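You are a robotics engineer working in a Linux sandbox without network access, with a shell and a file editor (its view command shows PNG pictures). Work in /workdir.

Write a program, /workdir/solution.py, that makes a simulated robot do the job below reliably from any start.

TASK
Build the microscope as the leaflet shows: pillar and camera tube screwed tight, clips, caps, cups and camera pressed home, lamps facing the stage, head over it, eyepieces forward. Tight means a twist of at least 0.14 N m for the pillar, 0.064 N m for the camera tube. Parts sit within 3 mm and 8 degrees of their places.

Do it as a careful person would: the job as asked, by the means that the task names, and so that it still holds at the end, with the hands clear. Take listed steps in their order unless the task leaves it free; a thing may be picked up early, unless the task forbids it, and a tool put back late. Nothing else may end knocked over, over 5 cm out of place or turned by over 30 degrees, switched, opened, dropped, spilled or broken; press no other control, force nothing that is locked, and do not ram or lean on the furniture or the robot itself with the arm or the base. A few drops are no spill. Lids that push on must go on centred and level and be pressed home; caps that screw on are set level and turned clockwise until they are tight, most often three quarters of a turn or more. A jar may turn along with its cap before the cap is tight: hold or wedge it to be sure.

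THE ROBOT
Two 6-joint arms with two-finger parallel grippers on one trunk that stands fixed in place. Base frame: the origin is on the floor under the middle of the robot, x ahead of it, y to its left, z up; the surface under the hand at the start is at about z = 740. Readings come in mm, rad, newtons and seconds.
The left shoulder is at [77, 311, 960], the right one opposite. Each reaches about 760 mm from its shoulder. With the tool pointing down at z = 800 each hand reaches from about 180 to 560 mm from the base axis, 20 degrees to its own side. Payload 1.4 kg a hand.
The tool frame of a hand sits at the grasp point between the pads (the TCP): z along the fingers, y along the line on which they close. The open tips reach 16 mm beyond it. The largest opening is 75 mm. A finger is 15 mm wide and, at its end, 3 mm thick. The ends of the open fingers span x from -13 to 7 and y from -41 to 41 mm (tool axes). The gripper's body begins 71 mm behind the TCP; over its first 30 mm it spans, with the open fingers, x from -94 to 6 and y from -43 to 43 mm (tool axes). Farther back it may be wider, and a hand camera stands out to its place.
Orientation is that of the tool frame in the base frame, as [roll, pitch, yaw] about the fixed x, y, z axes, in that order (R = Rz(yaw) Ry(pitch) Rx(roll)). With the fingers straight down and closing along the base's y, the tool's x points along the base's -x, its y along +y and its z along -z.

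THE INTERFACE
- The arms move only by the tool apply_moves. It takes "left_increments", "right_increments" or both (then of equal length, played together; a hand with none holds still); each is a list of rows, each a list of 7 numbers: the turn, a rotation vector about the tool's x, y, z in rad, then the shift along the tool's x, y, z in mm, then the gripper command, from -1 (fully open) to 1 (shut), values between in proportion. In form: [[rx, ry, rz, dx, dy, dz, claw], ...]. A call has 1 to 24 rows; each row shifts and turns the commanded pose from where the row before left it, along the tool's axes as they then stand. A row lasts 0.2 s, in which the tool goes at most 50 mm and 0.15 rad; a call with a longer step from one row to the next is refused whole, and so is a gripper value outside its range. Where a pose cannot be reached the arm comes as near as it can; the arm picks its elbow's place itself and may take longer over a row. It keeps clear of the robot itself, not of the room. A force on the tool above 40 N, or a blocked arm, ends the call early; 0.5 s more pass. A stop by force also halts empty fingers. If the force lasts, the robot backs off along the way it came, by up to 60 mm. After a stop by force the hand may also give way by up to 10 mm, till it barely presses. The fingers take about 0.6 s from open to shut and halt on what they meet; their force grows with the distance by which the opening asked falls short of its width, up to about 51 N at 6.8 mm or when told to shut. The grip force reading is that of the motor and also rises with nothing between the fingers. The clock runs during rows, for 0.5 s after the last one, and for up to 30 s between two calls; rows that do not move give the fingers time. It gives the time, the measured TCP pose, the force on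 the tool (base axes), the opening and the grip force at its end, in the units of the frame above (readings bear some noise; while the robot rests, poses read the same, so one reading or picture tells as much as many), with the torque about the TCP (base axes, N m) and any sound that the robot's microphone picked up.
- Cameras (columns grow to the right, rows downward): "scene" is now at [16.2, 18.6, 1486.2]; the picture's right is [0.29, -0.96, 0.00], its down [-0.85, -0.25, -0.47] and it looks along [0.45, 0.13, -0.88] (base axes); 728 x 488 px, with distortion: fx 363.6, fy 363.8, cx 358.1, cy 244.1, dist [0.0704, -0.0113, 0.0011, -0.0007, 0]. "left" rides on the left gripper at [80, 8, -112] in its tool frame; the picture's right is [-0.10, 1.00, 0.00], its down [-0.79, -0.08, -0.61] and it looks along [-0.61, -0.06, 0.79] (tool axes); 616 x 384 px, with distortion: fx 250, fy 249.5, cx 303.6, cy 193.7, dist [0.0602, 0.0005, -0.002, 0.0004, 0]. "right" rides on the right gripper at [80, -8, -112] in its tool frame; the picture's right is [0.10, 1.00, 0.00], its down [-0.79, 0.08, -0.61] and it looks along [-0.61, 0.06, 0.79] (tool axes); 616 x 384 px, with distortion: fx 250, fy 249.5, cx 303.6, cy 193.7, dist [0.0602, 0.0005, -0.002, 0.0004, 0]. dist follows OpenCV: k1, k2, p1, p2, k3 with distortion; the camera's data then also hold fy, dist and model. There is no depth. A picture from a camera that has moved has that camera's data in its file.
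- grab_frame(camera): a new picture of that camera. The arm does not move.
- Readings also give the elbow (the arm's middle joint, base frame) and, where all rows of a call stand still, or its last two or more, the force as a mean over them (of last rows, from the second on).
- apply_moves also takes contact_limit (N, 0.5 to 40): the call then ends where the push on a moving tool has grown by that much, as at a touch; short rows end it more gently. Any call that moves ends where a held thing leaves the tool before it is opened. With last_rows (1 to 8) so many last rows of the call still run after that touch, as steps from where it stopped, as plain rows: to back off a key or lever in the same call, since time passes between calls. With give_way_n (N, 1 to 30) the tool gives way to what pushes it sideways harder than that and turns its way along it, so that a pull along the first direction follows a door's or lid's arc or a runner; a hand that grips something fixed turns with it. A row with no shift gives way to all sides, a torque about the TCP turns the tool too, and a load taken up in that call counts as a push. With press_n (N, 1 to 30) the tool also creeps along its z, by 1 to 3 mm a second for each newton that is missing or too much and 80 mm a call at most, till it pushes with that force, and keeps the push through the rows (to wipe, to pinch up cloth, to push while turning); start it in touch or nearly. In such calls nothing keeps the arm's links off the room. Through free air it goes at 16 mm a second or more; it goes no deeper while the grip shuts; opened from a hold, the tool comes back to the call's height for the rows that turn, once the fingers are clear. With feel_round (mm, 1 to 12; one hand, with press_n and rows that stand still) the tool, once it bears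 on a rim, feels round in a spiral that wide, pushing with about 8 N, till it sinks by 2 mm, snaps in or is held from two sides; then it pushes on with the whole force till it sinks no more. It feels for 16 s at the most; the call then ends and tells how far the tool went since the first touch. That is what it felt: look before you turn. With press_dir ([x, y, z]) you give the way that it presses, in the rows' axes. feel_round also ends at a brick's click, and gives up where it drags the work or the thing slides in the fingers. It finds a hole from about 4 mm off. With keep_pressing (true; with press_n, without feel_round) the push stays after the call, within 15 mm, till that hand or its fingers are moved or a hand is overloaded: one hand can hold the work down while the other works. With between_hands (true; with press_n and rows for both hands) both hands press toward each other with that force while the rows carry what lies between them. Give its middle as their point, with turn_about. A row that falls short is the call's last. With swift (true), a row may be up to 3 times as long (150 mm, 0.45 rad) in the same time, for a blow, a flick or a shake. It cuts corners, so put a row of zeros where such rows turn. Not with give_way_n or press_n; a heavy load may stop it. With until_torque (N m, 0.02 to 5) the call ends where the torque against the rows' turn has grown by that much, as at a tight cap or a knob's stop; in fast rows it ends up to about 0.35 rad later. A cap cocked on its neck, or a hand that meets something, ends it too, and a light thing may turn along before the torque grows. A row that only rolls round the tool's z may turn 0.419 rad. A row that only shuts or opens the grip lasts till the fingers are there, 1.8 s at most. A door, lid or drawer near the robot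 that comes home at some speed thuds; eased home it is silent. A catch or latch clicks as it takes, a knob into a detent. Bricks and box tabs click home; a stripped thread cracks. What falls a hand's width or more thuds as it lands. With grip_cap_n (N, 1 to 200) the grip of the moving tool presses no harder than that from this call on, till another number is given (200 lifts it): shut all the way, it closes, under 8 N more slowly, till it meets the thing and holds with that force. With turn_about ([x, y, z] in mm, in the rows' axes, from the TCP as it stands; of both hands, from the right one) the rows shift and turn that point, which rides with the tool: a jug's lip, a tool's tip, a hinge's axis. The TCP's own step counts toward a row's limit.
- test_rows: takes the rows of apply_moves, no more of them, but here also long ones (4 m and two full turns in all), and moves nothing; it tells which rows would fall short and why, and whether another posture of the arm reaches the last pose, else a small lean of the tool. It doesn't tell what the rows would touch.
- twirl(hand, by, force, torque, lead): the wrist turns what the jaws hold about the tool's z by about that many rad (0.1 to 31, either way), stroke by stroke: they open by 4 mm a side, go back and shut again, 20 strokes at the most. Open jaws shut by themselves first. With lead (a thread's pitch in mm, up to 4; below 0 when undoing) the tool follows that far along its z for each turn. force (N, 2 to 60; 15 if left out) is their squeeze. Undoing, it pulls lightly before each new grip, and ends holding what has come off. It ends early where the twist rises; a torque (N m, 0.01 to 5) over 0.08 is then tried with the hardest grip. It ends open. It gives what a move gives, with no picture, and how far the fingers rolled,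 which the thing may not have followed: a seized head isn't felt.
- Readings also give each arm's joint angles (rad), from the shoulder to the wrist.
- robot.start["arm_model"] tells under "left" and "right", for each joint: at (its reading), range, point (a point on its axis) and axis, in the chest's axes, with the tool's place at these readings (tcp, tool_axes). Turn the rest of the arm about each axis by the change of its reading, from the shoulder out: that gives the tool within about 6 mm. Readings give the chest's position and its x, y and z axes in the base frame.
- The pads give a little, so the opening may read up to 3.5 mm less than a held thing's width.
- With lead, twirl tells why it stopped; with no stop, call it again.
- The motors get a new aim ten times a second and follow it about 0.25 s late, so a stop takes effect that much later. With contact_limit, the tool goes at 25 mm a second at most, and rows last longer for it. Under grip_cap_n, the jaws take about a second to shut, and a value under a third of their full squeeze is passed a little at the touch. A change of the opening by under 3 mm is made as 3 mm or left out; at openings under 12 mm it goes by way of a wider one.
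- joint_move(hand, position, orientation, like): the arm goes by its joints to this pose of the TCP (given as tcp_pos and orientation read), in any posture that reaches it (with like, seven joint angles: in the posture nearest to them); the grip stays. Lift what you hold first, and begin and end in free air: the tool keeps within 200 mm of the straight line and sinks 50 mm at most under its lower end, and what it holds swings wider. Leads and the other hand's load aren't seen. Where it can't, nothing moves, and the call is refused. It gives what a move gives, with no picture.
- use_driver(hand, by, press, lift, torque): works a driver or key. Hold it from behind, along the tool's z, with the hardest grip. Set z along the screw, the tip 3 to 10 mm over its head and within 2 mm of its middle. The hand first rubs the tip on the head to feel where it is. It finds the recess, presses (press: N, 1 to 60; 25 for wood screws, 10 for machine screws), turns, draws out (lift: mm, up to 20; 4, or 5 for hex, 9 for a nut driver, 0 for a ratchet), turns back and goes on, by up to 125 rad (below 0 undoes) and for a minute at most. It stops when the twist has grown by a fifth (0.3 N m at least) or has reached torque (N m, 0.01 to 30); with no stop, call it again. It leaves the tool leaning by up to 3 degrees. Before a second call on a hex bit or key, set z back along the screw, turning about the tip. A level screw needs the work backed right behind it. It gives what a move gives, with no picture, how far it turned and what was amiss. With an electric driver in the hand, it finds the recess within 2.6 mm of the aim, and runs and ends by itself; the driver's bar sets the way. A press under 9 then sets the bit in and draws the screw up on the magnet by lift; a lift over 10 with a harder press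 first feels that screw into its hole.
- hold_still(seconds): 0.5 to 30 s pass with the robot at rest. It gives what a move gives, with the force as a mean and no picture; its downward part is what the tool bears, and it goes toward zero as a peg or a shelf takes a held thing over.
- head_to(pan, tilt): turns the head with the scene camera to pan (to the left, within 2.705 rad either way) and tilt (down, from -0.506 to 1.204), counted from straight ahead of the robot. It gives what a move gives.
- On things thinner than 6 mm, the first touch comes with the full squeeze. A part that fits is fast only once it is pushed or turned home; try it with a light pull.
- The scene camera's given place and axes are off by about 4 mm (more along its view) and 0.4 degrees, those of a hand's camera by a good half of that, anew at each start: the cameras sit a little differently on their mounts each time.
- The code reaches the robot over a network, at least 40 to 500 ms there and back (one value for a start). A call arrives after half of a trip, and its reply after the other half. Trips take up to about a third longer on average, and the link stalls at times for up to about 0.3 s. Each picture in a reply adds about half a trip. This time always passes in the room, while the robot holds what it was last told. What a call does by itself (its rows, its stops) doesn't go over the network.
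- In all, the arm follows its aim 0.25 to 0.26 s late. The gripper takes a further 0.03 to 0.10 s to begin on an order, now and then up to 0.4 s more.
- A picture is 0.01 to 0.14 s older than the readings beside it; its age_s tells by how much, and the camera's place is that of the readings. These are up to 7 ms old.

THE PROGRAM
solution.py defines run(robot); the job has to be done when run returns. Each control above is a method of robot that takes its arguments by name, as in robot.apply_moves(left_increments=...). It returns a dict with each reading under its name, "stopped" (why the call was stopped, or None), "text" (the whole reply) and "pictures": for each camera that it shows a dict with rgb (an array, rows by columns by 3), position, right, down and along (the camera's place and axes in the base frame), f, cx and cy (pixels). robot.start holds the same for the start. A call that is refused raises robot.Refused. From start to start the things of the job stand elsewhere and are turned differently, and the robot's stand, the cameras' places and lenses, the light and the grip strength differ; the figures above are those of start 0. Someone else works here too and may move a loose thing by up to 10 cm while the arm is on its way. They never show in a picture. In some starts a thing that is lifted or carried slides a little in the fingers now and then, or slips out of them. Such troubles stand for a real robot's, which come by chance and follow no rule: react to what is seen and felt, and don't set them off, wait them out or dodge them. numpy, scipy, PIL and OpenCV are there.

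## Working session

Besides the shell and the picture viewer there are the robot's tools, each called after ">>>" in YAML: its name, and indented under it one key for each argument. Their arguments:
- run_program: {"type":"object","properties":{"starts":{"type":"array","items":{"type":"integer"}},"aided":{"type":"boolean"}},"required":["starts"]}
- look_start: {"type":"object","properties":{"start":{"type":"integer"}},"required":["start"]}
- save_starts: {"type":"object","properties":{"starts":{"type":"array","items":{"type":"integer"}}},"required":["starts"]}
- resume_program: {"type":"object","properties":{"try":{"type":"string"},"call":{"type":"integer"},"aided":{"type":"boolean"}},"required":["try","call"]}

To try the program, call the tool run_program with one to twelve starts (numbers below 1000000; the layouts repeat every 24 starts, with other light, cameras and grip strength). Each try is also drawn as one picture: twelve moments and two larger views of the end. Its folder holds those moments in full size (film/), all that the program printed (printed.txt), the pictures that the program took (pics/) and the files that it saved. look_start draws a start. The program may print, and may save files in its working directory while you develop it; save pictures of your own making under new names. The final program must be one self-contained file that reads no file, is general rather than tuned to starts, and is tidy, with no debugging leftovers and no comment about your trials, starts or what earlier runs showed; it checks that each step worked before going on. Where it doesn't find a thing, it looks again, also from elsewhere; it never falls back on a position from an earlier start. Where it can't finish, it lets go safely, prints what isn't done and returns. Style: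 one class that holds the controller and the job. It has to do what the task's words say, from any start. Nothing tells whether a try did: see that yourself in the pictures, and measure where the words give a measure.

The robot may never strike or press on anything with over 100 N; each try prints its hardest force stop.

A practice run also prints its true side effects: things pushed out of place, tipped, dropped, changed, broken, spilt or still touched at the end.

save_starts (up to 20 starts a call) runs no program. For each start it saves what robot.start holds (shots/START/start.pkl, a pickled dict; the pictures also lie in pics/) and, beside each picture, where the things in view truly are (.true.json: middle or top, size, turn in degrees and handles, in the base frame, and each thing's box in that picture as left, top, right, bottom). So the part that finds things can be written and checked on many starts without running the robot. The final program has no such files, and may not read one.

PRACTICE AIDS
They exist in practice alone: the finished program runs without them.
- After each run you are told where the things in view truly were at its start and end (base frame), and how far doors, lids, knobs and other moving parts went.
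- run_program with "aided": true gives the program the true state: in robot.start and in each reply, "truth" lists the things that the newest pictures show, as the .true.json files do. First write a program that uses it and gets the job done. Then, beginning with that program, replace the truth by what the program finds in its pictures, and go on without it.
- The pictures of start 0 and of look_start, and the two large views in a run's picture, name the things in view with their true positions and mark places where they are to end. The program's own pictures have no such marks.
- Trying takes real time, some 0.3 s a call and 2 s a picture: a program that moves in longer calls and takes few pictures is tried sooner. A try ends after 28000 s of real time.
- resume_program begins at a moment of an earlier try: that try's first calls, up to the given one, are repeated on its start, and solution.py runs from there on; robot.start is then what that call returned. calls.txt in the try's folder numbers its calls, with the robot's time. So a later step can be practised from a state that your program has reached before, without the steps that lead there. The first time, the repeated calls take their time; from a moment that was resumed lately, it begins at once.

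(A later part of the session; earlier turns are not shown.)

View /workdir/tmp/m.png

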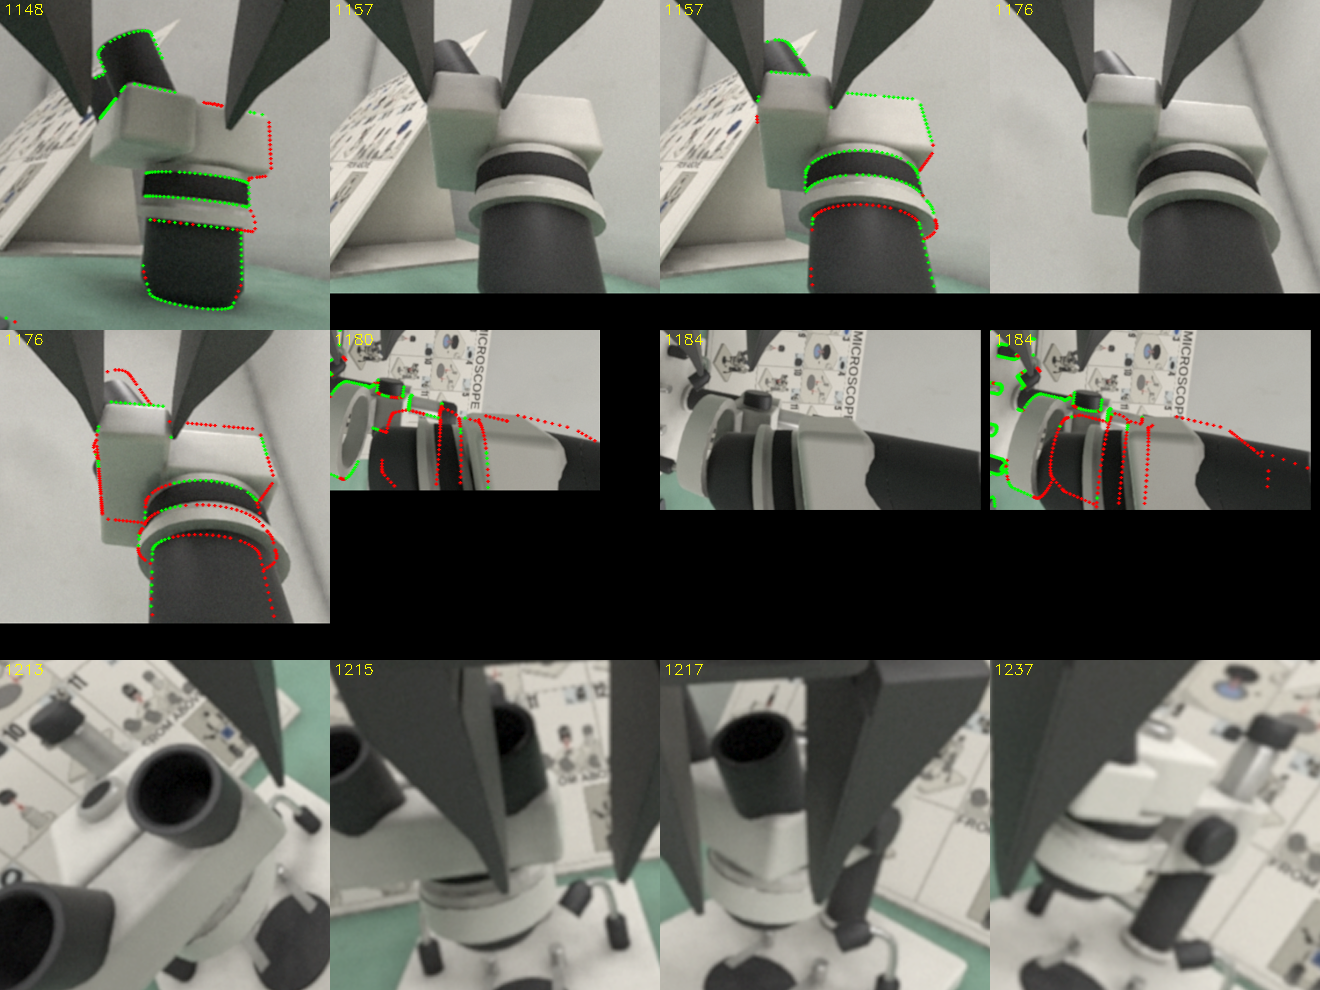

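```bash
cd /workdir; cat src/l_seeing.py src/g_grips.py
```

```text
    # ------------------------------------------------------------ looking

    def shoot(self, name):
        self.view = View(self.belief, name, Picture(self.robot.grab_frame(camera=name)["pictures"][name]))

    def look(self, name, *first, but=None):
        """Takes a picture and fits all that it shows: the base, these things, the rest. Gives each thing's share of found edges."""
        belief, held, shares = self.belief, self.belief.held(name), {}
        self.shoot(name)
        belief.distrust("scene", 0.06 * (name == "scene"))
        for finger in (0, 1) if name in SIDE and not held else ():
            self.fit(finger)
        if held in first:
            self.check_grip(held, [self.view])
        rest = sorted(belief.things, key=lambda thing: ("tray" in thing.kind, -thing.shape.radius))
        for thing in dict.fromkeys([*belief.of("base"), *first, *rest]):
            shares[thing] = None if thing is but or thing.kind == "leaflet" or belief.pose(thing)[2, 3] < 0 else self.fit(thing)
            if shares[thing] is not None and shares[thing] < 0.4 and self.recapture(thing):
                shares[thing] = self.fit(thing)
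        return shares

    def fit(self, thing, extra=None, view=None):
        view, squashed = view or self.view, thing in self.belief.of("cup") and self.belief.width.get(thing.holder, 75) < 30
        return None if squashed else self.belief.observe(view.name, view.picture, thing, extra=extra)

    def support(self, things, views, extra):
        """How many edges of these things the views show, if each may be off by a step of that covariance; and of how many."""
        fits = [fit for thing in things for view in views if (fit := self.fit(thing, extra, view))]
        return sum(count for _, count, _ in fits), sum(count / max(share, 0.01) for share, count, _ in fits)

    def recapture(self, thing):
        """Looks further afield for one of the big things when the last picture does not show it where it was."""
        belief, view, before = self.belief, self.view, thing.pose
        if thing.seat and thing.kind in ("arm", "head"):
            return view.name in SIDE and self.retrace(thing)
        if thing.kind in HANDLES:
            return False
        found = self.refit(thing, [(doubt((n, n, 0), (0, 0, 0.4 * n)) + doubt(2, 0.5), 0.2 + n / 300) for n in (10, 35)])
        moved = np.linalg.norm(thing.pose[:3, 3] - before[:3, 3]) > 20
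        if thing.kind != "base":
            return found
        belief.distrust(view.name)
        if view.name in SIDE:
            self.look("scene")
            self.view = view
        elif not found and (self.fit(thing) or 0) < 0.3 and lacks(belief, view.name, view.picture, thing):
            self.lose(thing)
        if moved or thing.lost:
            raise Trouble("the base has been moved")
        return True

    def refit(self, thing, guesses, views=None, enough=1.0):
        """Moves a thing to where the last picture or these views show it, if one of these guesses at how far it may have
        moved (a covariance, and by how much more of its edges have to be found) leads to a better fit.
        It stays where enough of its edges are found as it is."""
        belief, pose, views, best = self.belief, thing.pose, views or [self.view], (0,)
        found, sought = self.support([thing], views, doubt(0, 0))
        for (wide, gain), view in itertools.product(guesses if found < enough * sought else (), views):
            fit = self.fit(thing, wide, view)
            if fit:
                belief.loosen(thing, doubt(0, 0), fit[2])
                count, total = self.support([thing], views, wide / 100)
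                thing.pose, share = pose, count / max(total, 1)
                if share - gain > max(found / sought, 0.55 - gain, best[0]) and count > 0.3 * thing.shape.radius:
                    best = share - gain, wide, fit[2]
        if best[0]:
            self.note("MOVED", thing.kind, found / sought, best[0], best[2])
            belief.loosen(thing, best[1] / 2, best[2])
        return best[0] > 0

    def retrace(self, part, yaws=np.arange(-8, 9) * 9 * DEG):
        """Turns a seated part by the one of these angles at which the last picture shows it, with what it bears,
        clearly better than as it is; a head may also have swung with its arm. Tells whether there is such an angle."""
        bearer, merits = part.holder, []
        poses, swings = (part.pose, bearer.pose), np.array([-11, -7, -3.5, 3.5, 7, 11]) * DEG if part.kind == "head" else ()
        turns = [(0, 0), *((abs(turn) * turn, turn) for turn in swings), *((yaw, 0) for yaw in yaws)]
        for turn in turns:
            part.pose, bearer.pose = map(about_z, poses, turn)
            borne = [thing for thing in self.belief.things if thing.holder is part]
            found, sought = np.add(self.support([part], [self.view], doubt(1 + 0.5 * bool(turn[1]), (0.3, 0.3, 4))),
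                                   self.support(borne, [self.view], doubt(1 + 0.05 * part.shape.radius, (0.3, 0.3, 4))))
            merits.append(found / (sought + 0.2 * part.shape.radius))
            if merits[0] > 0.6:
                break
        (part.pose, bearer.pose), best = poses, np.argmax(merits)
        self.note("retrace", part.kind, merits[0], merits[best], np.degrees(turns[best]))
        if merits[best] > max(merits[0] + 0.12, 0.5):
            self.unsettle(part, 5, turns[best][0])
            self.unsettle(bearer, 1, turns[best][1])
        elif merits[0] > 0.45:
            self.unsettle(part, 4)
        return merits[best] > 0.5

    def bearing(self, part):
        """Finds which way a seated clip or lamp faces, trying all round. Tells whether the last picture shows that:
        it has to look down on the part."""
        if angle(self.belief.pose(part)[:3, 3] - self.view.picture.read[:3, 3], -Z) > 65 * DEG:
            return False
        turn = self.blade_turn(part) if part.kind == "clip" else self.lamp_turn(part)
        if turn is not None:
            self.unsettle(part, 2 if part.kind == "clip" else 4, turn)
        return turn is not None

    def blade_turn(self, clip):
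        merits = blade_merits(self.belief, self.view.name, self.view.picture, clip)
        turns = wrap(YAWS - self.yaw(clip, clip.seat))
        best = np.argmax(merits + (3 + 5 * clip.sure) * np.exp(-(turns / (8 * DEG)) ** 2))
        near = wrap(YAWS - YAWS[best])
        weights = np.maximum(merits - 0.6 * merits[best], 0) * (np.abs(near) < 9 * DEG)
        self.note("blade", merits[np.abs(turns).argmin()], merits[best], YAWS[best] / DEG, turns[best] / DEG, self.spy_on(clip))
        return turns[best] + near @ weights / weights.sum() if merits[best] > 7.5 else None

    def lamp_turn(self, lamp):
        pose, turns, merits = lamp.pose, np.arange(40) * 9 * DEG, []
        for turn in turns:
            lamp.pose = about_z(pose, turn)
            found, sought = self.support([lamp], [self.view], doubt(0.7, (1, 1, 4)))
            merits.append(1.7 * found - 0.7 * sought)
        lamp.pose, best = pose, np.argmax(merits)
        self.note("bearing", merits[0], merits[best], turns[best] / DEG)
        return turns[best] * (merits[best] > merits[0] + 5) if merits[best] > 14 else None

    def check_grip(self, part, views):
        """Follows a held part if these views show that it has slid or turned between the pads."""
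        belief, small = self.belief, part.shape.radius < 45
        belief.loosen(part, belief.in_grip(part, (0.2, 0.05, 0.2), (0.25, 0.25 + 1.5 * (part.kind == "clip"), 0.25), 1))
        self.refit(part, [(belief.in_grip(part, (shift, 0.2, shift), (0.5, turn + 4 * small, 0.5), roll), gain)
                          for shift, turn, roll, gain in ((0.7, 6, 12, 0.07), (2, 4, 4, 0.1), (6, 12, 12, 0.15))],
                   views, 1 if part.kind in ("clip", "lamp") else 0.6)

    def review(self, hand, *targets, wide=True):
        """Checks before a close move that the loose things still lie where they lay."""
        belief = self.belief
        for name in ("scene", hand) if wide else (hand,):
            shares = self.look(name, *targets * (name == hand))
            self.note("review", name, [shares[thing] for thing in targets])
            for thing, share in shares.items():
                close = name == hand and thing in targets
                if thing.holder is not None or thing.kind == "base" or share is None or share > (0.5 if close else 0.35):
                    continue
                beside = name == hand and thing.kind in HANDLES and np.linalg.norm((belief.pose(targets[0]) - thing.pose)[:3, 3]) < 90
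                if (close or beside) and self.refit(thing, [(doubt((6, 6, 0.5), (2, 2, 12)), 0.2), (doubt(6, 12), 0.25)]):
                    self.fit(thing)
                elif (close and share < 0.27 and len(belief.failed) < 3) or lacks(belief, name, self.view.picture, thing):
                    self.lose(thing)
                    if not belief.held(hand) or thing.shape.radius > 45:
                        raise Trouble(f"the {thing.kind} has been moved")
        return shares[targets[0]]

    def lose(self, thing):
        """From now on a thing has to be looked for, first where it was last."""
        thing.last = apply(self.belief.pose(thing), thing.shape.middle) * [1, 1, 0] + TABLE * Z
        thing.clues = [thing.last]
        self.belief.place(thing, NOWHERE)

    def vantage(self, hand, targets, distance, rises=(35, 90), avoid=(), dark=False):
        """Brings a hand's camera to where it sees some points from about this far, across the lines of sight to avoid,
        and if need be against something dark.

        Gives its line of sight, or None if there is no such place."""
        belief, count, targets = self.belief, 6000, np.reshape(targets, (-1, 3))
        space, random = Space(belief, hand), self.random
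        far, rise = distance * random.uniform(0.8, 1.9, count), random.uniform(*rises, count) * DEG
        sight = spin(2, random.uniform(-math.pi, math.pi, count)) @ spin(1, math.pi / 2 + rise)
        axes = sight @ spin(2, random.uniform(-math.pi, math.pi, count)) @ spin(1, random.uniform(9, 27, count) * DEG)
        eyes = targets.mean(0) - far[:, None] * sight[..., 2]
        postures = space.postures(frames(eyes - axes @ [80, 0, -112], axes))
        merit = -np.abs(np.log(far / distance)) * 3 - 0.15 * np.linalg.norm(postures - belief.posture(hand), axis=1)
        merit -= 2 * np.maximum(1.1 - postures[:, 2], 0)
        if len(avoid):
            merit -= 2.5 * ((sight[..., 2] @ np.transpose(avoid)) ** 2).max(1)
        order = np.argsort(-merit)
        order = order[space.slack(postures[order]) > 0.12]
        if len(order):
            order = order[np.minimum(*space.clearance(postures[order], belief.width[hand], self.load(hand))) > 22]
        scene = [solid for solid in belief.scene(OTHER[hand]) if solid[0].distance(apply(inverse(solid[1]), targets)).min() > 3]
        for i in order[:60]:
            depths, materials, _ = cast(scene, frame(eyes[i]), unit(targets - eyes[i]))
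            blocked = depths < np.linalg.norm(targets - eyes[i], axis=1) - 8
            merit[i] -= 4 * np.mean(blocked | dark & np.isin(materials, (WHITE, METAL, CREAM, NOTHING)))
        for i in sorted(order[:60], key=lambda i: -merit[i])[:5]:
            if self.route(hand, postures[i]):
                self.travel(hand, postures[i])
                return sight[i, :, 2]
        return None

    def tour(self, views, spots, distance):
        """Adds a view of each hand's spots to the views, from a side that they do not yet show it from."""
        belief = self.belief
        belief.floor = TABLE + max([0] + [thing.shape.high[2] - thing.shape.low[2] + 10 for thing in belief.things if thing.lost])
        try:
            for hand in SIDE:
                for spot in spots[hand]:
                    sights = [spot - view.picture.read[:3, 3] for view in views]
                    known = [unit(sight) for sight in sights if np.linalg.norm(sight) < 1.5 * distance]
                    if self.vantage(hand, spot, distance, (45, 90), known) is not None:
                        self.look(hand)
                        views.append(self.view)
                self.park(hand)
        finally:
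            belief.floor = TABLE

    def sweep(self, views, things, *merits):
        """Places those of these things that are lost, the plainest first."""
        belief, arms = self.belief, self.belief.arms()
        for least in merits:
            lost = [thing for thing in things if thing.lost]
            for view in views if lost else ():
                view.prepare(belief)
            belief.recall(arms)
            for thing in lost:
                merit = find(belief, views, thing, least)
                self.note("find", thing.kind, least, merit, not thing.lost, thing.sure)

    def search(self, everywhere):
        """Looks for the lost things, from afar near their last places or everywhere, then closely where it is in doubt."""
        belief, lost = self.belief, [thing for thing in self.belief.things if thing.lost]
        for hand in SIDE:
            self.park(hand)
        self.look("scene")
        views, base = [self.view], belief.of("base")[0]
        self.sweep(views, belief.of("base", "wide tray", "small tray"), 0.6)
        spots = self.shared([clue for thing in lost for clue in thing.clues[:1] * 3])
        (near, right), (_, left) = belief.mat
        for hand, edge in (("left", left - 150), ("right", right + 150)) if everywhere else ():
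            middle = np.append(belief.mat.mean(0), TABLE) if base.lost else base.pose[:3, 3]
            inner = (edge + middle[1]) / 2 + 45 * SIDE[hand]
            grid = [(near + 370, inner), (near + 370, edge), (near + 110, edge), (near + 110, inner)]
            spots[hand] = [middle, middle + 30 * unit([-2, SIDE[hand], 0]), *(np.append(spot, TABLE) for spot in grid),
                           middle - 150 * X, middle]
        self.tour(views, spots, 280)
        self.look("scene")
        views[0] = self.view
        if everywhere:
            belief.mat = find_mat(self.view.picture, belief.camera("scene", self.view.picture)[0])[0]
        self.sweep(views, lost, 1.15, 0.95, 0.75)
        doubtful = [thing for thing in lost if thing.kind in HANDLES and (thing.lost or not thing.sure or thing.kind in ("clip", "lamp"))]
        self.tour(views, self.shared([clue for thing in doubtful for clue in thing.clues[:1 + thing.lost] * 2]), 150)
        for thing in doubtful:
            belief.place(thing, NOWHERE)
        self.sweep(views, lost, 1.15, 0.95, 0.75)

    @staticmethod
    def shared(spots):
        """Shares spots out to the hands on whose side they lie."""
        return {hand: [spot for spot in spots if SIDE[hand] * spot[1] >= 0] for hand in SIDE}

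    def survey(self):
        """Parks the arms and finds the mat and the leaflet."""
        belief = self.belief
        for hand in SIDE:
            self.follow(hand, [PARK])
        for _ in range(3):
            self.look("scene")
            picture = self.view.picture
            belief.mat, whole = find_mat(picture, picture.read)
            if whole:
                break
            sight = np.append(belief.mat.mean(0), TABLE) - picture.read[:3, 3]
            self.take(self.robot.head_to(pan=math.atan2(sight[1], sight[0]), tilt=min(angle(sight, Z) - math.pi / 2, 1.2)))
        belief.place(belief.of("leaflet")[0], find_leaflet(picture, picture.read, belief.mat))

# ---------------------------------------------------------------- how the parts are held, and where they go

ROUND = {"filter", "plate", "pillar", "sleeve", "cap", "tube", "eyepiece", "cup"}
SWIVELS = {"clip", "lamp", "arm", "head"}
STEP = 7.5 * DEG
TIP, PAD = [(2.2, 14), (5, 13.7)], [(2, 11), (0, 5), (-4, 0)]
CORNERS = np.array([(7.5, 0, 16.2), (2.2, 0, 16.2), (-7, 0, 16.2)])


def around(point, width, cost, depths, count=1, axis=Z):
    """Handles across a round piece, in so many directions; the point may be given by its height on the part's axis.

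    A depth is the x and z of a point of the pads, or the way up of a part that is taken with the fingertips on the table."""
    point = np.array(point) if np.ndim(point) else point * Z
    return [(point, rot(2 * math.pi * i / count * axis) @ cross(axis, X), width, cost, depths) for i in range(count)]


def across(point, closing, width, cost, depths=PAD):
    return [(np.array(point), way * closing, width, cost, depths) for way in (1, -1)]


HANDLES = {
    "filter": around(1.5, 40, 0, [Z]),
    "plate": around(2.5, 60, 0, [Z]),
    "clip": around(9.5, 10.8, 0, TIP, 24) + around(11.7, 10.8, 0, TIP, 24) + around(5, 10.8, 0.5, TIP, 12)
    + across((0, -13, 3), Z, 1, 1, TIP) + across((0, -28, 3), Z, 1, 1.2, TIP)
    + [h for z in range(9, 18) for h in across(z * Z, Y, 10.8, -0.8, [X, -X])] + across(3 * Z, Z, 22.5, 1.5, [X, -X]),
    "lamp": around(13.5, 14.6, 0, TIP, 24) + around(8.5, 14.6, 0, [(2.2, 15)], 24)
    + [h for i in range(6) for h in across((0, -26.6, 52.6), spin(0, 32 * DEG) @ spin(1, 30 * DEG * i) @ Z, 17, 2.5 if i else 1.5, TIP)]
    + around(35, 4.8, 1.2, TIP, 24),
    "pillar": around(70, 22, 0.2, PAD[1:]) + around(100, 22, 0, PAD[1:]) + around(130, 22, 0.1, PAD[1:]),
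    "sleeve": around(45, 32, 0, PAD[1:]) + around(58, 32, 0.1, PAD[:2]),
    "arm": around(34, 44.4, 0.2, PAD, 24) + around(22, 44.4, 0.2, PAD[1:], 24) + across((0, -39.4, 28), X, 64, 0.3)
    + [h for a in range(-90, 91, 45) for h in across(rot(a * DEG * Z) @ [0, -30.6, 10] - 105.5 * Y, rot(a * DEG * Z) @ Y, 7.2, 3, PAD[:1])],
    "cap": around(7.5, 26, 0, TIP + PAD[:1]) + around(10, 26, 0.5, TIP),
    "head": [h for y, z, cost in ((-9, 44, 0), (-3, 46, 0.2), (7, 47, 0.7), (18, 48, 1.5), (4, 37, 0.5)) for h in across((0, y, z), X, 56, cost)]
    + around(17, 61.5, 1.5, PAD[:2], 24) + around(-11, 50, 5, PAD[:2], 24)
    + [h for x in (-1, 1) for h in across((37 * x, -38.5, 42), Y, 36, 2) + across((37 * x, -40, 43.2), Z, 26.5, 2)
       + around([28 * x, -56.4, 82.7] - 12 * TUBE_AXIS, 30, 7, PAD[:2], 12, TUBE_AXIS)],
    "tube": around(17, 30, 0, PAD) + around(25, 30, 0.1, PAD[:2]) + around(9, 30, 0.5, PAD[:1]),
    "camera": around(22, 38, 0, PAD) + around(29, 38, 0.1, TIP + PAD[:2]),
    "eyepiece": around(13, 29, 0, PAD) + around(18, 29, 0.3, TIP),
    "cup": around(8, 32.9, 0, TIP + PAD[:1]) + around(9.5, 32.9, 2, [(2.2, 19)]) + around(8.5, 32.9, 4, [(2.2, 23)]),
}
TOPS = {"plate": (5, 0), "filter": (3, 12), "clip": (14.2, 0), "cap": (16, 8), "camera": (36, 18), "cup": (13.5, 26)}


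class Grips:
    """The ways to pinch one kind of part: the tool's pose in the part's frame, the pinched point, width and cost,
    and by how much the fingers open beyond that width to come at it."""

    def __init__(self, kind):
        found, shape = [], SHAPES[kind]
        for point, closing, width, cost, depths in HANDLES[kind]:
            for tilt in np.arange(-24, 24) * STEP:
                down = rot(tilt * closing) @ unit(cross(closing, cross(closing, Z if abs(closing[2]) < 0.99 else X)))
                axes = np.column_stack([cross(closing, down), closing, down])
                for x, z in depths if len(depths[0]) == 2 else self.flush(shape, axes, point, depths):
                    found.append((frame(point - axes @ [x, 0, z], axes), point, width, cost + 0.02 * max(z - 5, 0)))
        tools, points, widths, costs = (np.array(column, float) for column in zip(*found))
        if kind == "clip":
            post = spread(np.linalg.inv(tools), np.outer(np.arange(0.1, 13.2, 0.2), Z))
            bite = 0.2 * ((np.abs(post[..., 0]) < 7.2) & (post[..., 2] < 16.2)).sum(1)
            costs += 0.8 * np.maximum(5.5 - bite, 0) * (widths > 5)
        kept = self.room(shape, tools, widths) > -0.3
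        tools, points, widths, costs, spares = tools[kept], points[kept], widths[kept], costs[kept], np.array([7, 10, 14])
        room = np.array([np.minimum(*(self.room(shape, tools @ frame(-back * Z), np.minimum(widths + spare, 75)) for back in (0, 12)))
                         for spare in spares])
        room = np.minimum(np.minimum.accumulate(np.where(room < spares[:, None] / 2 - 0.6, room, 4)), 3.5)
        risk = np.where(room > 0.3, 3 / (np.abs(room) + 0.5) - 0.75, np.inf) + 0.06 * (14 - spares[:, None])
        kept = np.isfinite(risk.min(0))
        self.tools, self.points, self.widths = tools[kept], points[kept], widths[kept]
        self.costs, self.spares = (costs + risk.min(0))[kept], spares[risk.argmin(0)][kept]
        self.weak = ((self.points - self.tools[:, :3, 3]) * self.tools[:, :3, 2]).sum(1) > 17

    @staticmethod
    def room(shape, tools, widths):
        """The least gap between a shape and the gripper at each of these poses and openings."""
        inside = spread(tools, BALLS[:, :3] + widths[:, None, None] * BALLS[:, 4:] * Y)
        gaps = np.array([shape.distance(points) for points in inside.swapaxes(0, 1)]).T
        return (gaps - BALLS[:, 3] - 4.3 * (BALLS[:, 2] < -60)).min(1)

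    @staticmethod
    def flush(shape, axes, point, ups):
        """The points of the pads that take a part so that the fingers end level with its underside."""
        for up in ups:
            if up @ axes[:, 2] < -0.6:
                corner = min(CORNERS, key=lambda corner: up @ axes @ corner + 1e-3 * abs(corner[0] - 2))
                yield (corner + (((point - shape.cloud) @ up).max() - 0.8) * up @ axes)[::2]

    @classmethod
    @functools.cache
    def of(cls, kind):
        return cls(kind)


def about_z(pose, angles):
    return pose @ frames(np.zeros(3), spin(2, angles))


def twins(kind, pose):
    """The poses that a part may be taken to have when it has this one, as far as they are of use for a grip."""
    if kind not in ROUND:
        return about_z(pose, np.arange(4 if kind == "camera" else 1) * math.pi / 2)
    if abs(pose[2, 2]) > 0.7:
        return about_z(pose, np.arange(24) * 2 * STEP)
    return about_z(pose, math.atan2(pose[2, 1], pose[2, 0]) + np.array([0, math.pi]))


class Seat:
    """Where a part goes on another and how it is made fast.

    It slides in by entry, of which it goes free under a light push; it finds its way in from catch off, may then
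    lean by so many degrees, and is let go at drop above its place."""

    def __init__(self, kind, on, place, entry, free, catch, lean, fit=None, axes=None, drop=0.0):
        self.kind, self.on, self.pose, self.fit = kind, on, frame(place, axes), fit
        self.entry, self.free, self.catch, self.lean, self.drop = entry, free, catch, lean, drop
        self.parent, self.part, self.fast, self.flaw = None, None, False, "its turn has not come"


def leaflet_steps():
    """The seats in the leaflet's order. Each names the kind of part that bears it."""
    lean, aim = spin(0, 30 * DEG), math.atan2(64, 52)
    return [
        [Seat("filter", "base", (0, -30, DECK - 6.5), 6.5, 1.2, 1, 0.3, drop=2.2)],
        [Seat("plate", "base", (0, -30, DECK - 3.5), 3.5, 0.8, 1, 0.3, drop=2.7)],
        [Seat("clip", "base", (x, 10, DECK), 8.3, 4.8, 1, 1.5, "press") for x in (-22, 22)],
        [Seat("lamp", "base", (way * 64, 22, DECK), 11, 5, 1.2, 3, None, spin(2, -way * aim)) for way in (-1, 1)],
        [Seat("pillar", "base", (0, 75, 30), 10.5, 4, 1.2, 0.3, "screw")],
        [Seat("sleeve", "pillar", (0, 0, 0), 158, 5, 3, 0.5)],
        [Seat("arm", "pillar", (0, 0, 70), 88, 5, 3, 1.2)],
        [Seat("cap", "pillar", (0, 0, 150.8), 7.2, 3, 1.2, 1, "press")],
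        [Seat("head", "arm", (0, -105.5, 17.5), 33, 7, 3.5, 0.7)],
        [Seat("tube", "head", (0, 8, 61), 6.5, 3, 1.2, 0.5, "screw")],
        [Seat("camera", "tube", (0, 0, 33.1), 6.2, 3, 1.2, 1, "press")],
        [Seat("eyepiece", "head", (x, -56.4, 82.7), 19.5, 5, 1.2, 1.5, None, lean) for x in (-28, 28)],
        [Seat("cup", "eyepiece", (0, 0, 23.3), 4.6, 2, 1.2, 2, "press") for _ in range(2)]]


def resting(kind, up, place=(0, 0), yaw=0.0):
    """The pose of a part that is laid on the table with this direction of its own upward, its middle over a place."""
    shape, axes = SHAPES[kind], spin(2, yaw) @ rot(swing(up, Z) if up[2] > -0.999 else math.pi * X)
    for _ in range(4):
        down, (normals, depths) = -axes[2], shape.hull
        with np.errstate(divide="ignore"):
            face = normals[np.where(normals @ down > 0, depths / (normals @ down), np.inf).argmin()]
        axes = rot(swing(axes @ face, -Z)) @ axes
    return frame([*(place - (axes @ shape.middle)[:2]), TABLE - (shape.cloud @ axes[2]).min()], axes)


RESTS = {kind: [Z] for kind in HANDLES}
RESTS.update(clip=[X, -X], lamp=[X, -X], tube=[Z, X], eyepiece=[Z, X], camera=[Z, X])
```

```bash
cd /workdir/runs; for d in 03[3-9]_start* 04*_start*; do [ -f $d/log.txt ] || continue; awk -v d=$d '/ plan head /{p=$0; n=0; on=1} on&&/grasp head/{g=$(NF-1)" "$NF; printf "%s | %s | w %s", d, p, g; on=2} on==2&&/MOVED head/{printf " | M %s", $0; } on==2&&/held/{n++; if(n==2){printf "\n"; on=0}}' $d/log.txt; done | sed 's/  */ /g; s/~\[[^]]*\][^|]*//g' | cut -c1-210; cat /workdir/src/h_space.py | sed -n 150,351p
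```

```text
033_start0 | 1718 plan head 5.82 ((right 44.89)) | w 0.00 56.00033_start0 | 1752 plan head 5.08 ((right 67.27)) | w 36.00 36.00
033_start1 | 1116 plan head 0.81 ((right 37.87)) | w 55.80 56.00
033_start12 | 1389 plan head 5.81 ((right 75.77)) | w 29.60 30.00
033_start13 | 1343 plan head 4.20 ((left 74.79)) | w 56.10 56.00
033_start13 | 1373 plan head 4.70 ((right 97.59)) | w 55.80 56.00
033_start13 | 1410 plan head 6.23 ((right 67.77)) | w 55.80 56.00
033_start13 | 1449 plan head 5.46 ((right 45.00) (left 52.05)) | w 55.80 56.00
033_start13 | 1477 plan head 2.79 ((left 52.06)) | w 55.80 56.00
033_start13 | 1745 plan head 3.91 ((left 37.34)) | w 55.80 56.00
033_start16 | 691 plan head 14.18 ((right 50.69) (left 67.32)) | w 51.20 50.00
033_start16 | 797 plan head 5.29 ((left 59.80)) | w 35.80 36.00 | M 812 MOVED head 0.64 0.79 [-1.0 0.5 -2.6|3.0 0.5 -0.6]
033_start16 | 873 plan head 0.83 ((left 30.59)) | w 56.00 56.00
033_start16 | 910 plan head 2.67 ((left 45.59)) | w 56.00 56.00
033_start16 | 952 plan head 3.00 ((left 37.80)) | w 56.00 56.00
033_start18 | 1172 plan head 5.01 ((right 53.07)) | w 55.90 56.00
033_start18 | 1214 plan head 3.38 ((right 37.50) (left 37.45)) | w 55.90 56.00
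033_start3 | 1241 plan head 0.85 ((right 37.88)) | w 55.90 56.00
033_start4 | 1254 plan head 7.56 ((right 67.24)) | w 35.90 36.00 | M 1274 MOVED head 0.54 0.63 [-1.1 -0.2 -2.8|-1.4 4.8 0.2]
033_start4 | 1290 plan head 5.09 ((right 74.72)) | w 55.90 56.00
033_start4 | 1331 plan head 5.00 ((right 89.94)) | w 55.90 56.00
033_start4 | 1381 plan head 5.75 ((left 60.22)) | w 0.00 56.00033_start8 | 1754 plan head 5.12 ((right 75.07)) | w 55.80 56.00035_start10 | 1360 plan head 8.32 ((right 58.40)) | w 29.70 30.00 | M 1379 MOVED hea
035_start11 | 958 plan head 10.57 ((right 51.46) (right 75.11)) | w 55.80 56.00
035_start11 | 989 plan head 5.62 ((right 45.37)) | w 56.20 56.00
035_start15 | 1342 plan head 8.15 ((right 67.53)) | w 36.00 36.00
035_start19 | 1028 plan head 11.25 ((right 90.44)) | w 29.60 30.00035_start19 | 1084 plan head 7.73 ((left 7.94)) | w 29.80 30.00035_start19 | 1218 plan head 5.11 ((left 67.39)) | w 35.90 36.00
035_start20 | 1097 plan head 1.37 ((right 30.34)) | w 56.00 56.00
035_start21 | 1064 plan head 1.83 ((right 37.78)) | w 55.90 56.00
035_start22 | 978 plan head 8.80 ((right 60.52)) | w 56.00 56.00
035_start23 | 1285 plan head 4.14 ((left 44.79)) | w 55.90 56.00
035_start4 | 1093 plan head 6.61 ((right 44.59)) | w 55.90 56.00
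035_start5 | 1050 plan head 6.08 ((right 82.97)) | w 29.80 30.00 | M 1064 MOVED head 0.37 0.77 94.84 [-12.5 -14.0 -7.8|-10.0 13.6 -6.9] | M 1067 MOVED head 0.33 0.57 103.62 [-8.0 -14.4 -8.1|-10.5 9.5 -6.7]
035_start5 | 1109 plan head 5.10 ((right 90.28)) | w 35.80 36.00
035_start9 | 1175 plan head 4.85 ((left 15.28)) | w 55.80 56.00
036_start0 | 1356 plan head 4.08 ((left 60.07)) | w 55.80 56.00
036_start1 | 1021 plan head 1.37 ((right 30.30)) | w 55.80 56.00
036_start12 | 1347 plan head 1.58 ((right 38.07)) | w 55.60 56.00
036_start13 | 1516 plan head 4.38 ((left 74.80)) | w 55.80 56.00
036_start16 | 1033 plan head 19.34 ((right 74.87) (left 59.92)) | w 36.00 36.00036_start16 | 1184 plan head 8.42 ((right 75.37)) | w 35.80 36.00 | M 1201 MOVED head 0.39 0.63 [-1.4 0.6 -3.7|2.5 5.7 0.4]
036_start17 | 1007 plan head 4.09 ((left 59.82)) | w 55.70 56.00
036_start18 | 1105 plan head 5.47 ((right 52.68)) | w 55.90 56.00
036_start2 | 1195 plan head 1.18 ((right 30.31)) | w 55.80 56.00
036_start3 | 1145 plan head 1.36 ((right 30.45)) | w 55.90 56.00
036_start6 | 1136 plan head 8.58 ((right 58.96) (right 67.61)) | w 62.10 58.80036_start6 | 1164 plan head 9.94 ((right 58.96) (right 67.63)) | w 55.90 56.00036_start6 | 1197 plan head 4.29 ((right 75.15)) | w 5
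036_start7 | 1329 plan head 10.52 ((right 58.96) (right 60.26)) | w 57.40 56.00
036_start7 | 1367 plan head 3.94 ((right 60.25)) | w 55.90 56.00
036_start8 | 1582 plan head 5.74 ((right 75.59)) | w 55.80 56.00
036_start8 | 1609 plan head 7.45 ((right 75.63)) | w 55.80 56.00036_start8 | 1653 plan head 4.35 ((left 66.81)) | w 0.00 56.00036_start8 | 1692 plan head 9.53 ((right 51.46) (right 83.29)) | w 61.50 58.80
036_start8 | 1746 plan head 4.13 ((right 83.33)) | w 55.80 56.00
044_start148 | 1434 plan head 7.48 ((right 67.83)) | w 36.10 36.00
044_start149 | 1138 plan head 11.14 ((right 75.16)) | w 35.70 36.00 | M 1157 MOVED head 0.21 0.44 [-0.7 -0.1 -13.7|-17.1 14.4 1.5]
044_start152 | 1410 plan head 5.76 ((right 75.31)) | w 55.80 56.00
044_start153 | 1143 plan head 0.89 ((left 7.89)) | w 55.80 56.00
044_start154 | 884 plan head 17.32 ((right 58.25)) | w 29.80 30.00 | M 920 MOVED head 0.17 0.68 [-15.6 11.7 -3.7|8.0 13.6 8.8]
044_start155 | 912 plan head 10.20 ((right 66.46) (right 90.72)) | w 55.90 56.00
044_start155 | 955 plan head 4.64 ((right 90.71)) | w 55.90 56.00
044_start158 | 1009 plan head 5.14 ((right 45.19)) | w 55.80 56.00
044_start159 | 1124 plan head 8.62 ((right 75.09)) | w 35.70 36.00
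044_start163 | 976 plan head 12.42 ((right 58.96) (left 0.67)) | w 57.30 56.00
044_start163 | 1061 plan head 3.05 ((left 0.45)) | w 55.80 56.00
044_start164 | 1314 plan head 1.37 ((right 30.32)) | w 56.00 56.00
044_start165 | 1710 plan head 4.87 ((left 36.25)) | w 55.90 56.00
044_start165 | 1770 plan head 4.73 ((left 57.65)) | w 55.80 56.00
044_start165 | 1837 plan head 4.79 ((left 63.71)) | w 55.90 56.00
044_start165 | 1909 plan head 5.27 ((left 55.01)) | w 55.90 56.00
044_start165 | 1968 plan head 5.22 ((left 19.24)) | w 55.90 56.00
044_start165 | 2053 plan head 3.47 ((left 46.82)) | w 55.80 56.00
044_start166 | 1092 plan head 8.49 ((right 61.34)) | w 55.80 56.00

    def rate(self, spaces, exact, graze=0.3):
        costs = np.hstack([space.access(self.grips, self.tools(), self.out, self.spares, exact, graze, self.wary) for space in spaces])
        costs += 8 * np.abs(self.skews)[:, None] + np.where(np.tile(self.grips.weak, len(spaces)) & self.seated, np.inf, 0)
        self.exact, self.twin, self.costs = exact, costs.argmin(0), costs.min(0) + (0 if exact else 0.9)


class Leg:
    """One hand takes a part at one stop and leaves it at the next. The tool's pose as it comes (take), once the part
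    has lined up (grip) and the pinched point count from the part, whose pose is this one at first and goal at last."""

    def __init__(self, hand, grip, pose, start, twin, end, end_twin):
        grips, own = start.grips, inverse(pose) @ start.poses[twin]
        self.hand, self.start, self.end, self.width, self.spare = hand, start, end, grips.widths[grip], start.spares[twin, grip]
        self.take, self.grip = inverse(pose) @ start.tools([twin])[0, grip], own @ grips.tools[grip]
        self.point, self.goal = apply(own, grips.points[grip]), end.poses[end_twin] @ inverse(own)


def free_spots(belief, part, clear):
    """Places on the mat with the most room round them, spread over what the arms reach and away from points to keep clear."""
    low, high = belief.mat
    grid = np.mgrid[max(low[0] + 45, 240):600:20, low[1] + 60:high[1] - 60:20].reshape(2, -1).T
    room = np.full(len(grid), 140.0)
    for thing in belief.things:
        if thing is not part:
            room = np.minimum(room, cdist(grid, apply(belief.pose(thing), thing.shape.cloud[::3])[:, :2]).min(1))
    for point in clear:
        room[np.linalg.norm(grid - point[:2], axis=1) < 150] = 0
    if part.holder is None:
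        room[np.linalg.norm(grid - apply(part.pose, part.shape.middle)[:2], axis=1) < 35] = 0
    room -= np.hypot(*(part.shape.high - part.shape.middle)[:2]) if part.kind not in ("lamp", "clip") else part.shape.radius
    room = np.minimum(room, np.minimum(high[1] - grid[:, 1], 200) - 70)
    spots = []
    for wish in ((380, 0), (300, 0), (460, 0), (380, 130), (380, -130), (400, 300), (400, -300), (300, 200), (300, -200)):
        merit = np.where(room > 10, np.minimum(room, 70) - 0.3 * np.linalg.norm(grid - wish, axis=1), -np.inf)
        for spot in spots:
            merit[np.linalg.norm(grid - spot, axis=1) < 45] = -np.inf
        if np.isfinite(merit.max()):
            spots.append(grid[merit.argmax()])
    return spots


def table_stops(belief, part, clear=()):
    """The ways to lay a part on free places of the mat: as is usual for it, or as it lies now."""
    ups, now = RESTS[part.kind], resting(part.kind, belief.pose(part)[2, :3])[2, :3]
    if all(abs(now[2] - up[2]) > 0.3 if part.kind in ROUND else angle(now, resting(part.kind, up)[2, :3]) > 0.5 for up in ups):
        ups = ups + [now]
    return [Stop(part.kind, twins(part.kind, resting(part.kind, up, spot, yaw)), 25 * Z, 1.5, wary=3)
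            for spot in free_spots(belief, part, clear) for up in ups
            for yaw in np.arange(1 if part.kind in ROUND and up is Z else 12) * 4 * STEP]


def last_resorts(belief, part):
    """Ways to leave a held part just over the mat that suit the grip as it is; the lower it then lies the better."""
    stops, spots = [], free_spots(belief, part, ())
    for tilt in np.arange(-3, 3) * 12 * DEG:
        tool = frame(axes=spin(1, math.pi + tilt))
        pose = tool @ part.pose
        pose = shifted(pose, -apply(pose, part.shape.centre) * [1, 1, 0])
        low = min(apply(pose, part.shape.cloud)[:, 2].min(), (apply(tool, BALLS[:, :3])[:, 2] - PADDED[:len(BALLS)]).min())
        poses = [frames([*spot, TABLE - low], spin(2, np.arange(12) * 4 * STEP)) @ pose for spot in spots]
        stops += [Stop(part.kind, there, 25 * Z, 0.5 * (apply(pose, part.shape.centre)[2] - low)) for there in poses]
    return stops


def seat_stops(belief, part, seat):
    """The seat as a stop; a part that swivels there may also be put in turned, at a cost."""
    pose = belief.pose(seat.parent) @ seat.pose @ frame(seat.drop * Z)
    out = pose[:3, 2] * (seat.entry + 12)
    if seat.kind not in SWIVELS:
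        return [Stop(seat.kind, about_z(pose, np.arange(24) * 2 * STEP) if seat.kind in ROUND else twins(seat.kind, pose), out, 0, True)]
    stops, space = [], Space(belief, "left", [part, seat.parent], True)
    for yaw in np.arange(-11, 13) * 2 * STEP:
        sweep = about_z(pose, np.linspace(0, yaw, int(abs(yaw) / STEP) + 1))
        above = SHAPES[seat.kind].sparse[SHAPES[seat.kind].sparse[:, 2] > 1]
        gaps = space.gap(spread(sweep, above), 0).min(1)
        if gaps.min() >= min(gaps[0] - 0.3, 3):
            stops.append(Stop(seat.kind, sweep[-1:], out, 1.5 + abs(yaw) if yaw else 0, True))
    return stops


def plan(belief, part, goals, hands=tuple(SIDE)):
    """The cheapest way of a part to one of these stops, over the table where need be. Gives its cost and its legs."""
    kind, count = part.kind, len(Grips.of(part.kind).tools)
    spaces, pose = [Space(belief, hand, [part], True) for hand in hands], belief.pose(part)
    stops, best = [None] + goals, (np.inf, [])
    for stop in stops[1:]:
        stop.rate(spaces, False)
    for by_table, skewed in ((False, False), (True, False), (True, True)):
        if skewed or not by_table:
            skews = np.arange(-4, 5) * 10 * DEG if skewed and not (kind in ROUND and abs(pose[2, 2]) > 0.7) else (0,)
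            stops[0] = Stop(kind, twins(kind, pose), Z * (45 if kind == "head" else 25), skews=skews)
            stops[0].rate([Space(belief, hand, (), True) for hand in hands] if skewed else spaces, True, 1.2)
        else:
            for stop in table_stops(belief, part):
                stop.rate(spaces, False)
                stops.append(stop)
        while True:
            costs, fees = np.array([stop.costs for stop in stops]), np.array([stop.cost for stop in stops])
            final = np.array([stop in goals for stop in stops])
            total, trails = np.where(np.arange(len(stops)) == 0, 0, np.inf), [[] for _ in stops]
            for _ in range(4 if by_table else 1):
                holding = np.where(final, np.inf, total)[:, None] + costs
                reached = holding.min(0) + costs + fees[:, None]
                trails = [trails[holding[:, grip].argmin()] + [(holding[:, grip].argmin(), grip, i)]
                          if reached[i, grip] < total[i] else trails[i] for i, grip in enumerate(reached.argmin(1))]
                total = np.minimum(total, reached.min(1))
            end = np.where(final, total, np.inf).argmin()
            unsure = [stops[i] for _, _, i in trails[end] if not stops[i].exact]
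            if not unsure:
                break
            unsure[-1].rate(spaces, True)
        if final[end] and total[end] < best[0]:
            best = total[end], [Leg(hands[grip // count], grip % count, stops[a].poses[0] if a else pose, stops[a], stops[a].twin[grip],
                                    stops[b], stops[b].twin[grip]) for a, grip, b in trails[end]]
        if best[0] < (12 if by_table else 6):
            break
    return best


def neighbours(belief, part):
    """The loose parts within a gripper's width of a part, nearest first; those within a finger's; those in its way up."""
    gaps, upon, pose = {}, [], belief.pose(part)
    for thing in belief.of(*HANDLES):
        if thing is not part and thing.holder is None and not thing.lost:
            cloud = apply(thing.pose, thing.shape.cloud)
            gaps[thing] = part.shape.distance(apply(inverse(pose), cloud)).min()
            if gaps[thing] < 20 and any(part.shape.distance(apply(inverse(pose), cloud - h * Z)).min() < min(gaps[thing], 0) - 1
                                        for h in range(2, 22, 2)):
                upon.append(thing)
    return *(sorted((thing for thing in gaps if gaps[thing] < most), key=gaps.get) for most in (100, 18)), upon


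def best_goal(belief, part, stops):
    """The cost, the stop and the pose at which a held part is best left, with the grip as it truly is."""
    space, tool = Space(belief, part.holder), inverse(part.pose)
    grip = SimpleNamespace(costs=np.zeros(1), widths=np.array([belief.width[part.holder] + 1]))
    best = (np.inf, None, None)
    for stop in stops:
        poses = stop.poses
        if part.kind in ROUND and len(poses) == 2:
            poses = about_z(poses[0], np.arange(48) * STEP)
            poses = poses[np.abs((poses @ tool)[:, 2, 1]) < 0.3]
        if len(poses):
            costs = space.access(grip, (poses @ tool)[:, None], stop.out, 7, graze=1.8)[:, 0] + stop.cost
            if costs.min() < best[0]:
                best = costs.min(), stop, poses[costs.argmin()]
    return best


def swung(belief, part, turns):
    """The move in the room of a seated part that turns by one angle about its own axis and by another with its bearer."""
    move = np.eye(4)
    for thing, turn in zip((part, part.holder), turns):
        move = turned(move, turn * belief.pose(thing)[:3, 2], belief.pose(thing)[:3, 3])
    return move


def best_stroke(belief, part, turns):
    """The grip that best turns a seated part and its bearer by these angles, or by as much of them as one stroke can.

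    Gives a leg and the share of the angles that the stroke does; or None."""
    pose, grips, count = belief.pose(part), Grips.of(part.kind), max(math.ceil(np.abs(turns * [1, 2]).max() / STEP - 1e-6), 1)
    if part.kind in ROUND:
        starts = about_z(pose, np.arange(48) * math.copysign(STEP, turns[0]))
        cases, rows = [(starts, [part])], (np.arange(48)[:, None] + np.arange(count + 1)) % 48
    else:
        starts, rows, riders = pose[None], np.arange(count + 1)[None], [part]
        for _ in range(2):
            riders += [thing for thing in belief.things if thing.holder in riders]
        own, whole = (np.array([swung(belief, part, share * turns * way) @ pose for share in np.linspace(0, 1, count + 1)])
                      for way in ([1, 0], [1, 1]))
        cases = [(starts, [part]), (own, riders)] + [(whole, riders + [part.holder])] * bool(turns[1])
    stop, lean, wary = Stop(part.kind, starts, np.zeros(3)), 1 + grips.tools[:, 2, 2], {"head": 6, "lamp": 2}.get(part.kind, 1)
    for spare in (14, 8):
        stop.spares[:], best = np.minimum(grips.spares, spare), (np.inf,)
        for hand in SIDE:
            costs = functools.reduce(np.maximum, (Space(belief, hand, without, True).access(
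                grips, poses[:, None] @ grips.tools, np.zeros(3), stop.spares[0], wary=wary) for poses, without in cases))
            costs = np.maximum.accumulate(costs[rows], 1)[:, 1:] + 2 * lean + 2.5 * count / np.arange(1, count + 1)[:, None]
            best = min(best, (costs.min(), hand, *np.unravel_index(costs.argmin(), costs.shape)))
        if len(best) > 1:
            _, hand, twin, length, grip = best
            return Leg(hand, grip, pose, stop, twin, stop, twin), (length + 1) / count
    return None


def best_stamp(belief, part, hands=tuple(SIDE)):
    """The hand and the tool's pose, in a seated part's frame, that bring both fingertips to bear on its top; or None."""
    height, width = TOPS[part.kind]
    tilts = np.repeat(np.arange(-8, 6) * STEP, 24)
    axes = spin(2, np.tile(np.arange(24) * 2 * STEP, 14)) @ spin(1, math.pi + tilts)
    corners = np.column_stack([np.clip(2.2 - 80 * tilts, -7, 7.5), 0 * tilts, 16.2 + 0 * tilts])
    tools = frames(height * Z - (axes @ corners[..., None])[..., 0], axes)
    stamps = SimpleNamespace(widths=np.full(len(tools), width), costs=2 * tilts ** 2)
    pose = belief.pose(part)
    spots = frames([(0, 0, 0), *(45 * way + 4 * Z for way in (X, Y, -X, -Y) if part.kind == "plate")], np.eye(3))
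    costs = np.array([Space(belief, hand, [part], True).access(stamps, pose @ spots[:, None] @ tools, 12 * pose[:3, 2], 0).max(0)
                      for hand in hands])
    which, best = np.unravel_index(costs.argmin(), costs.shape)
    return (hands[which], tools[best]) if np.isfinite(costs.min()) else None
```

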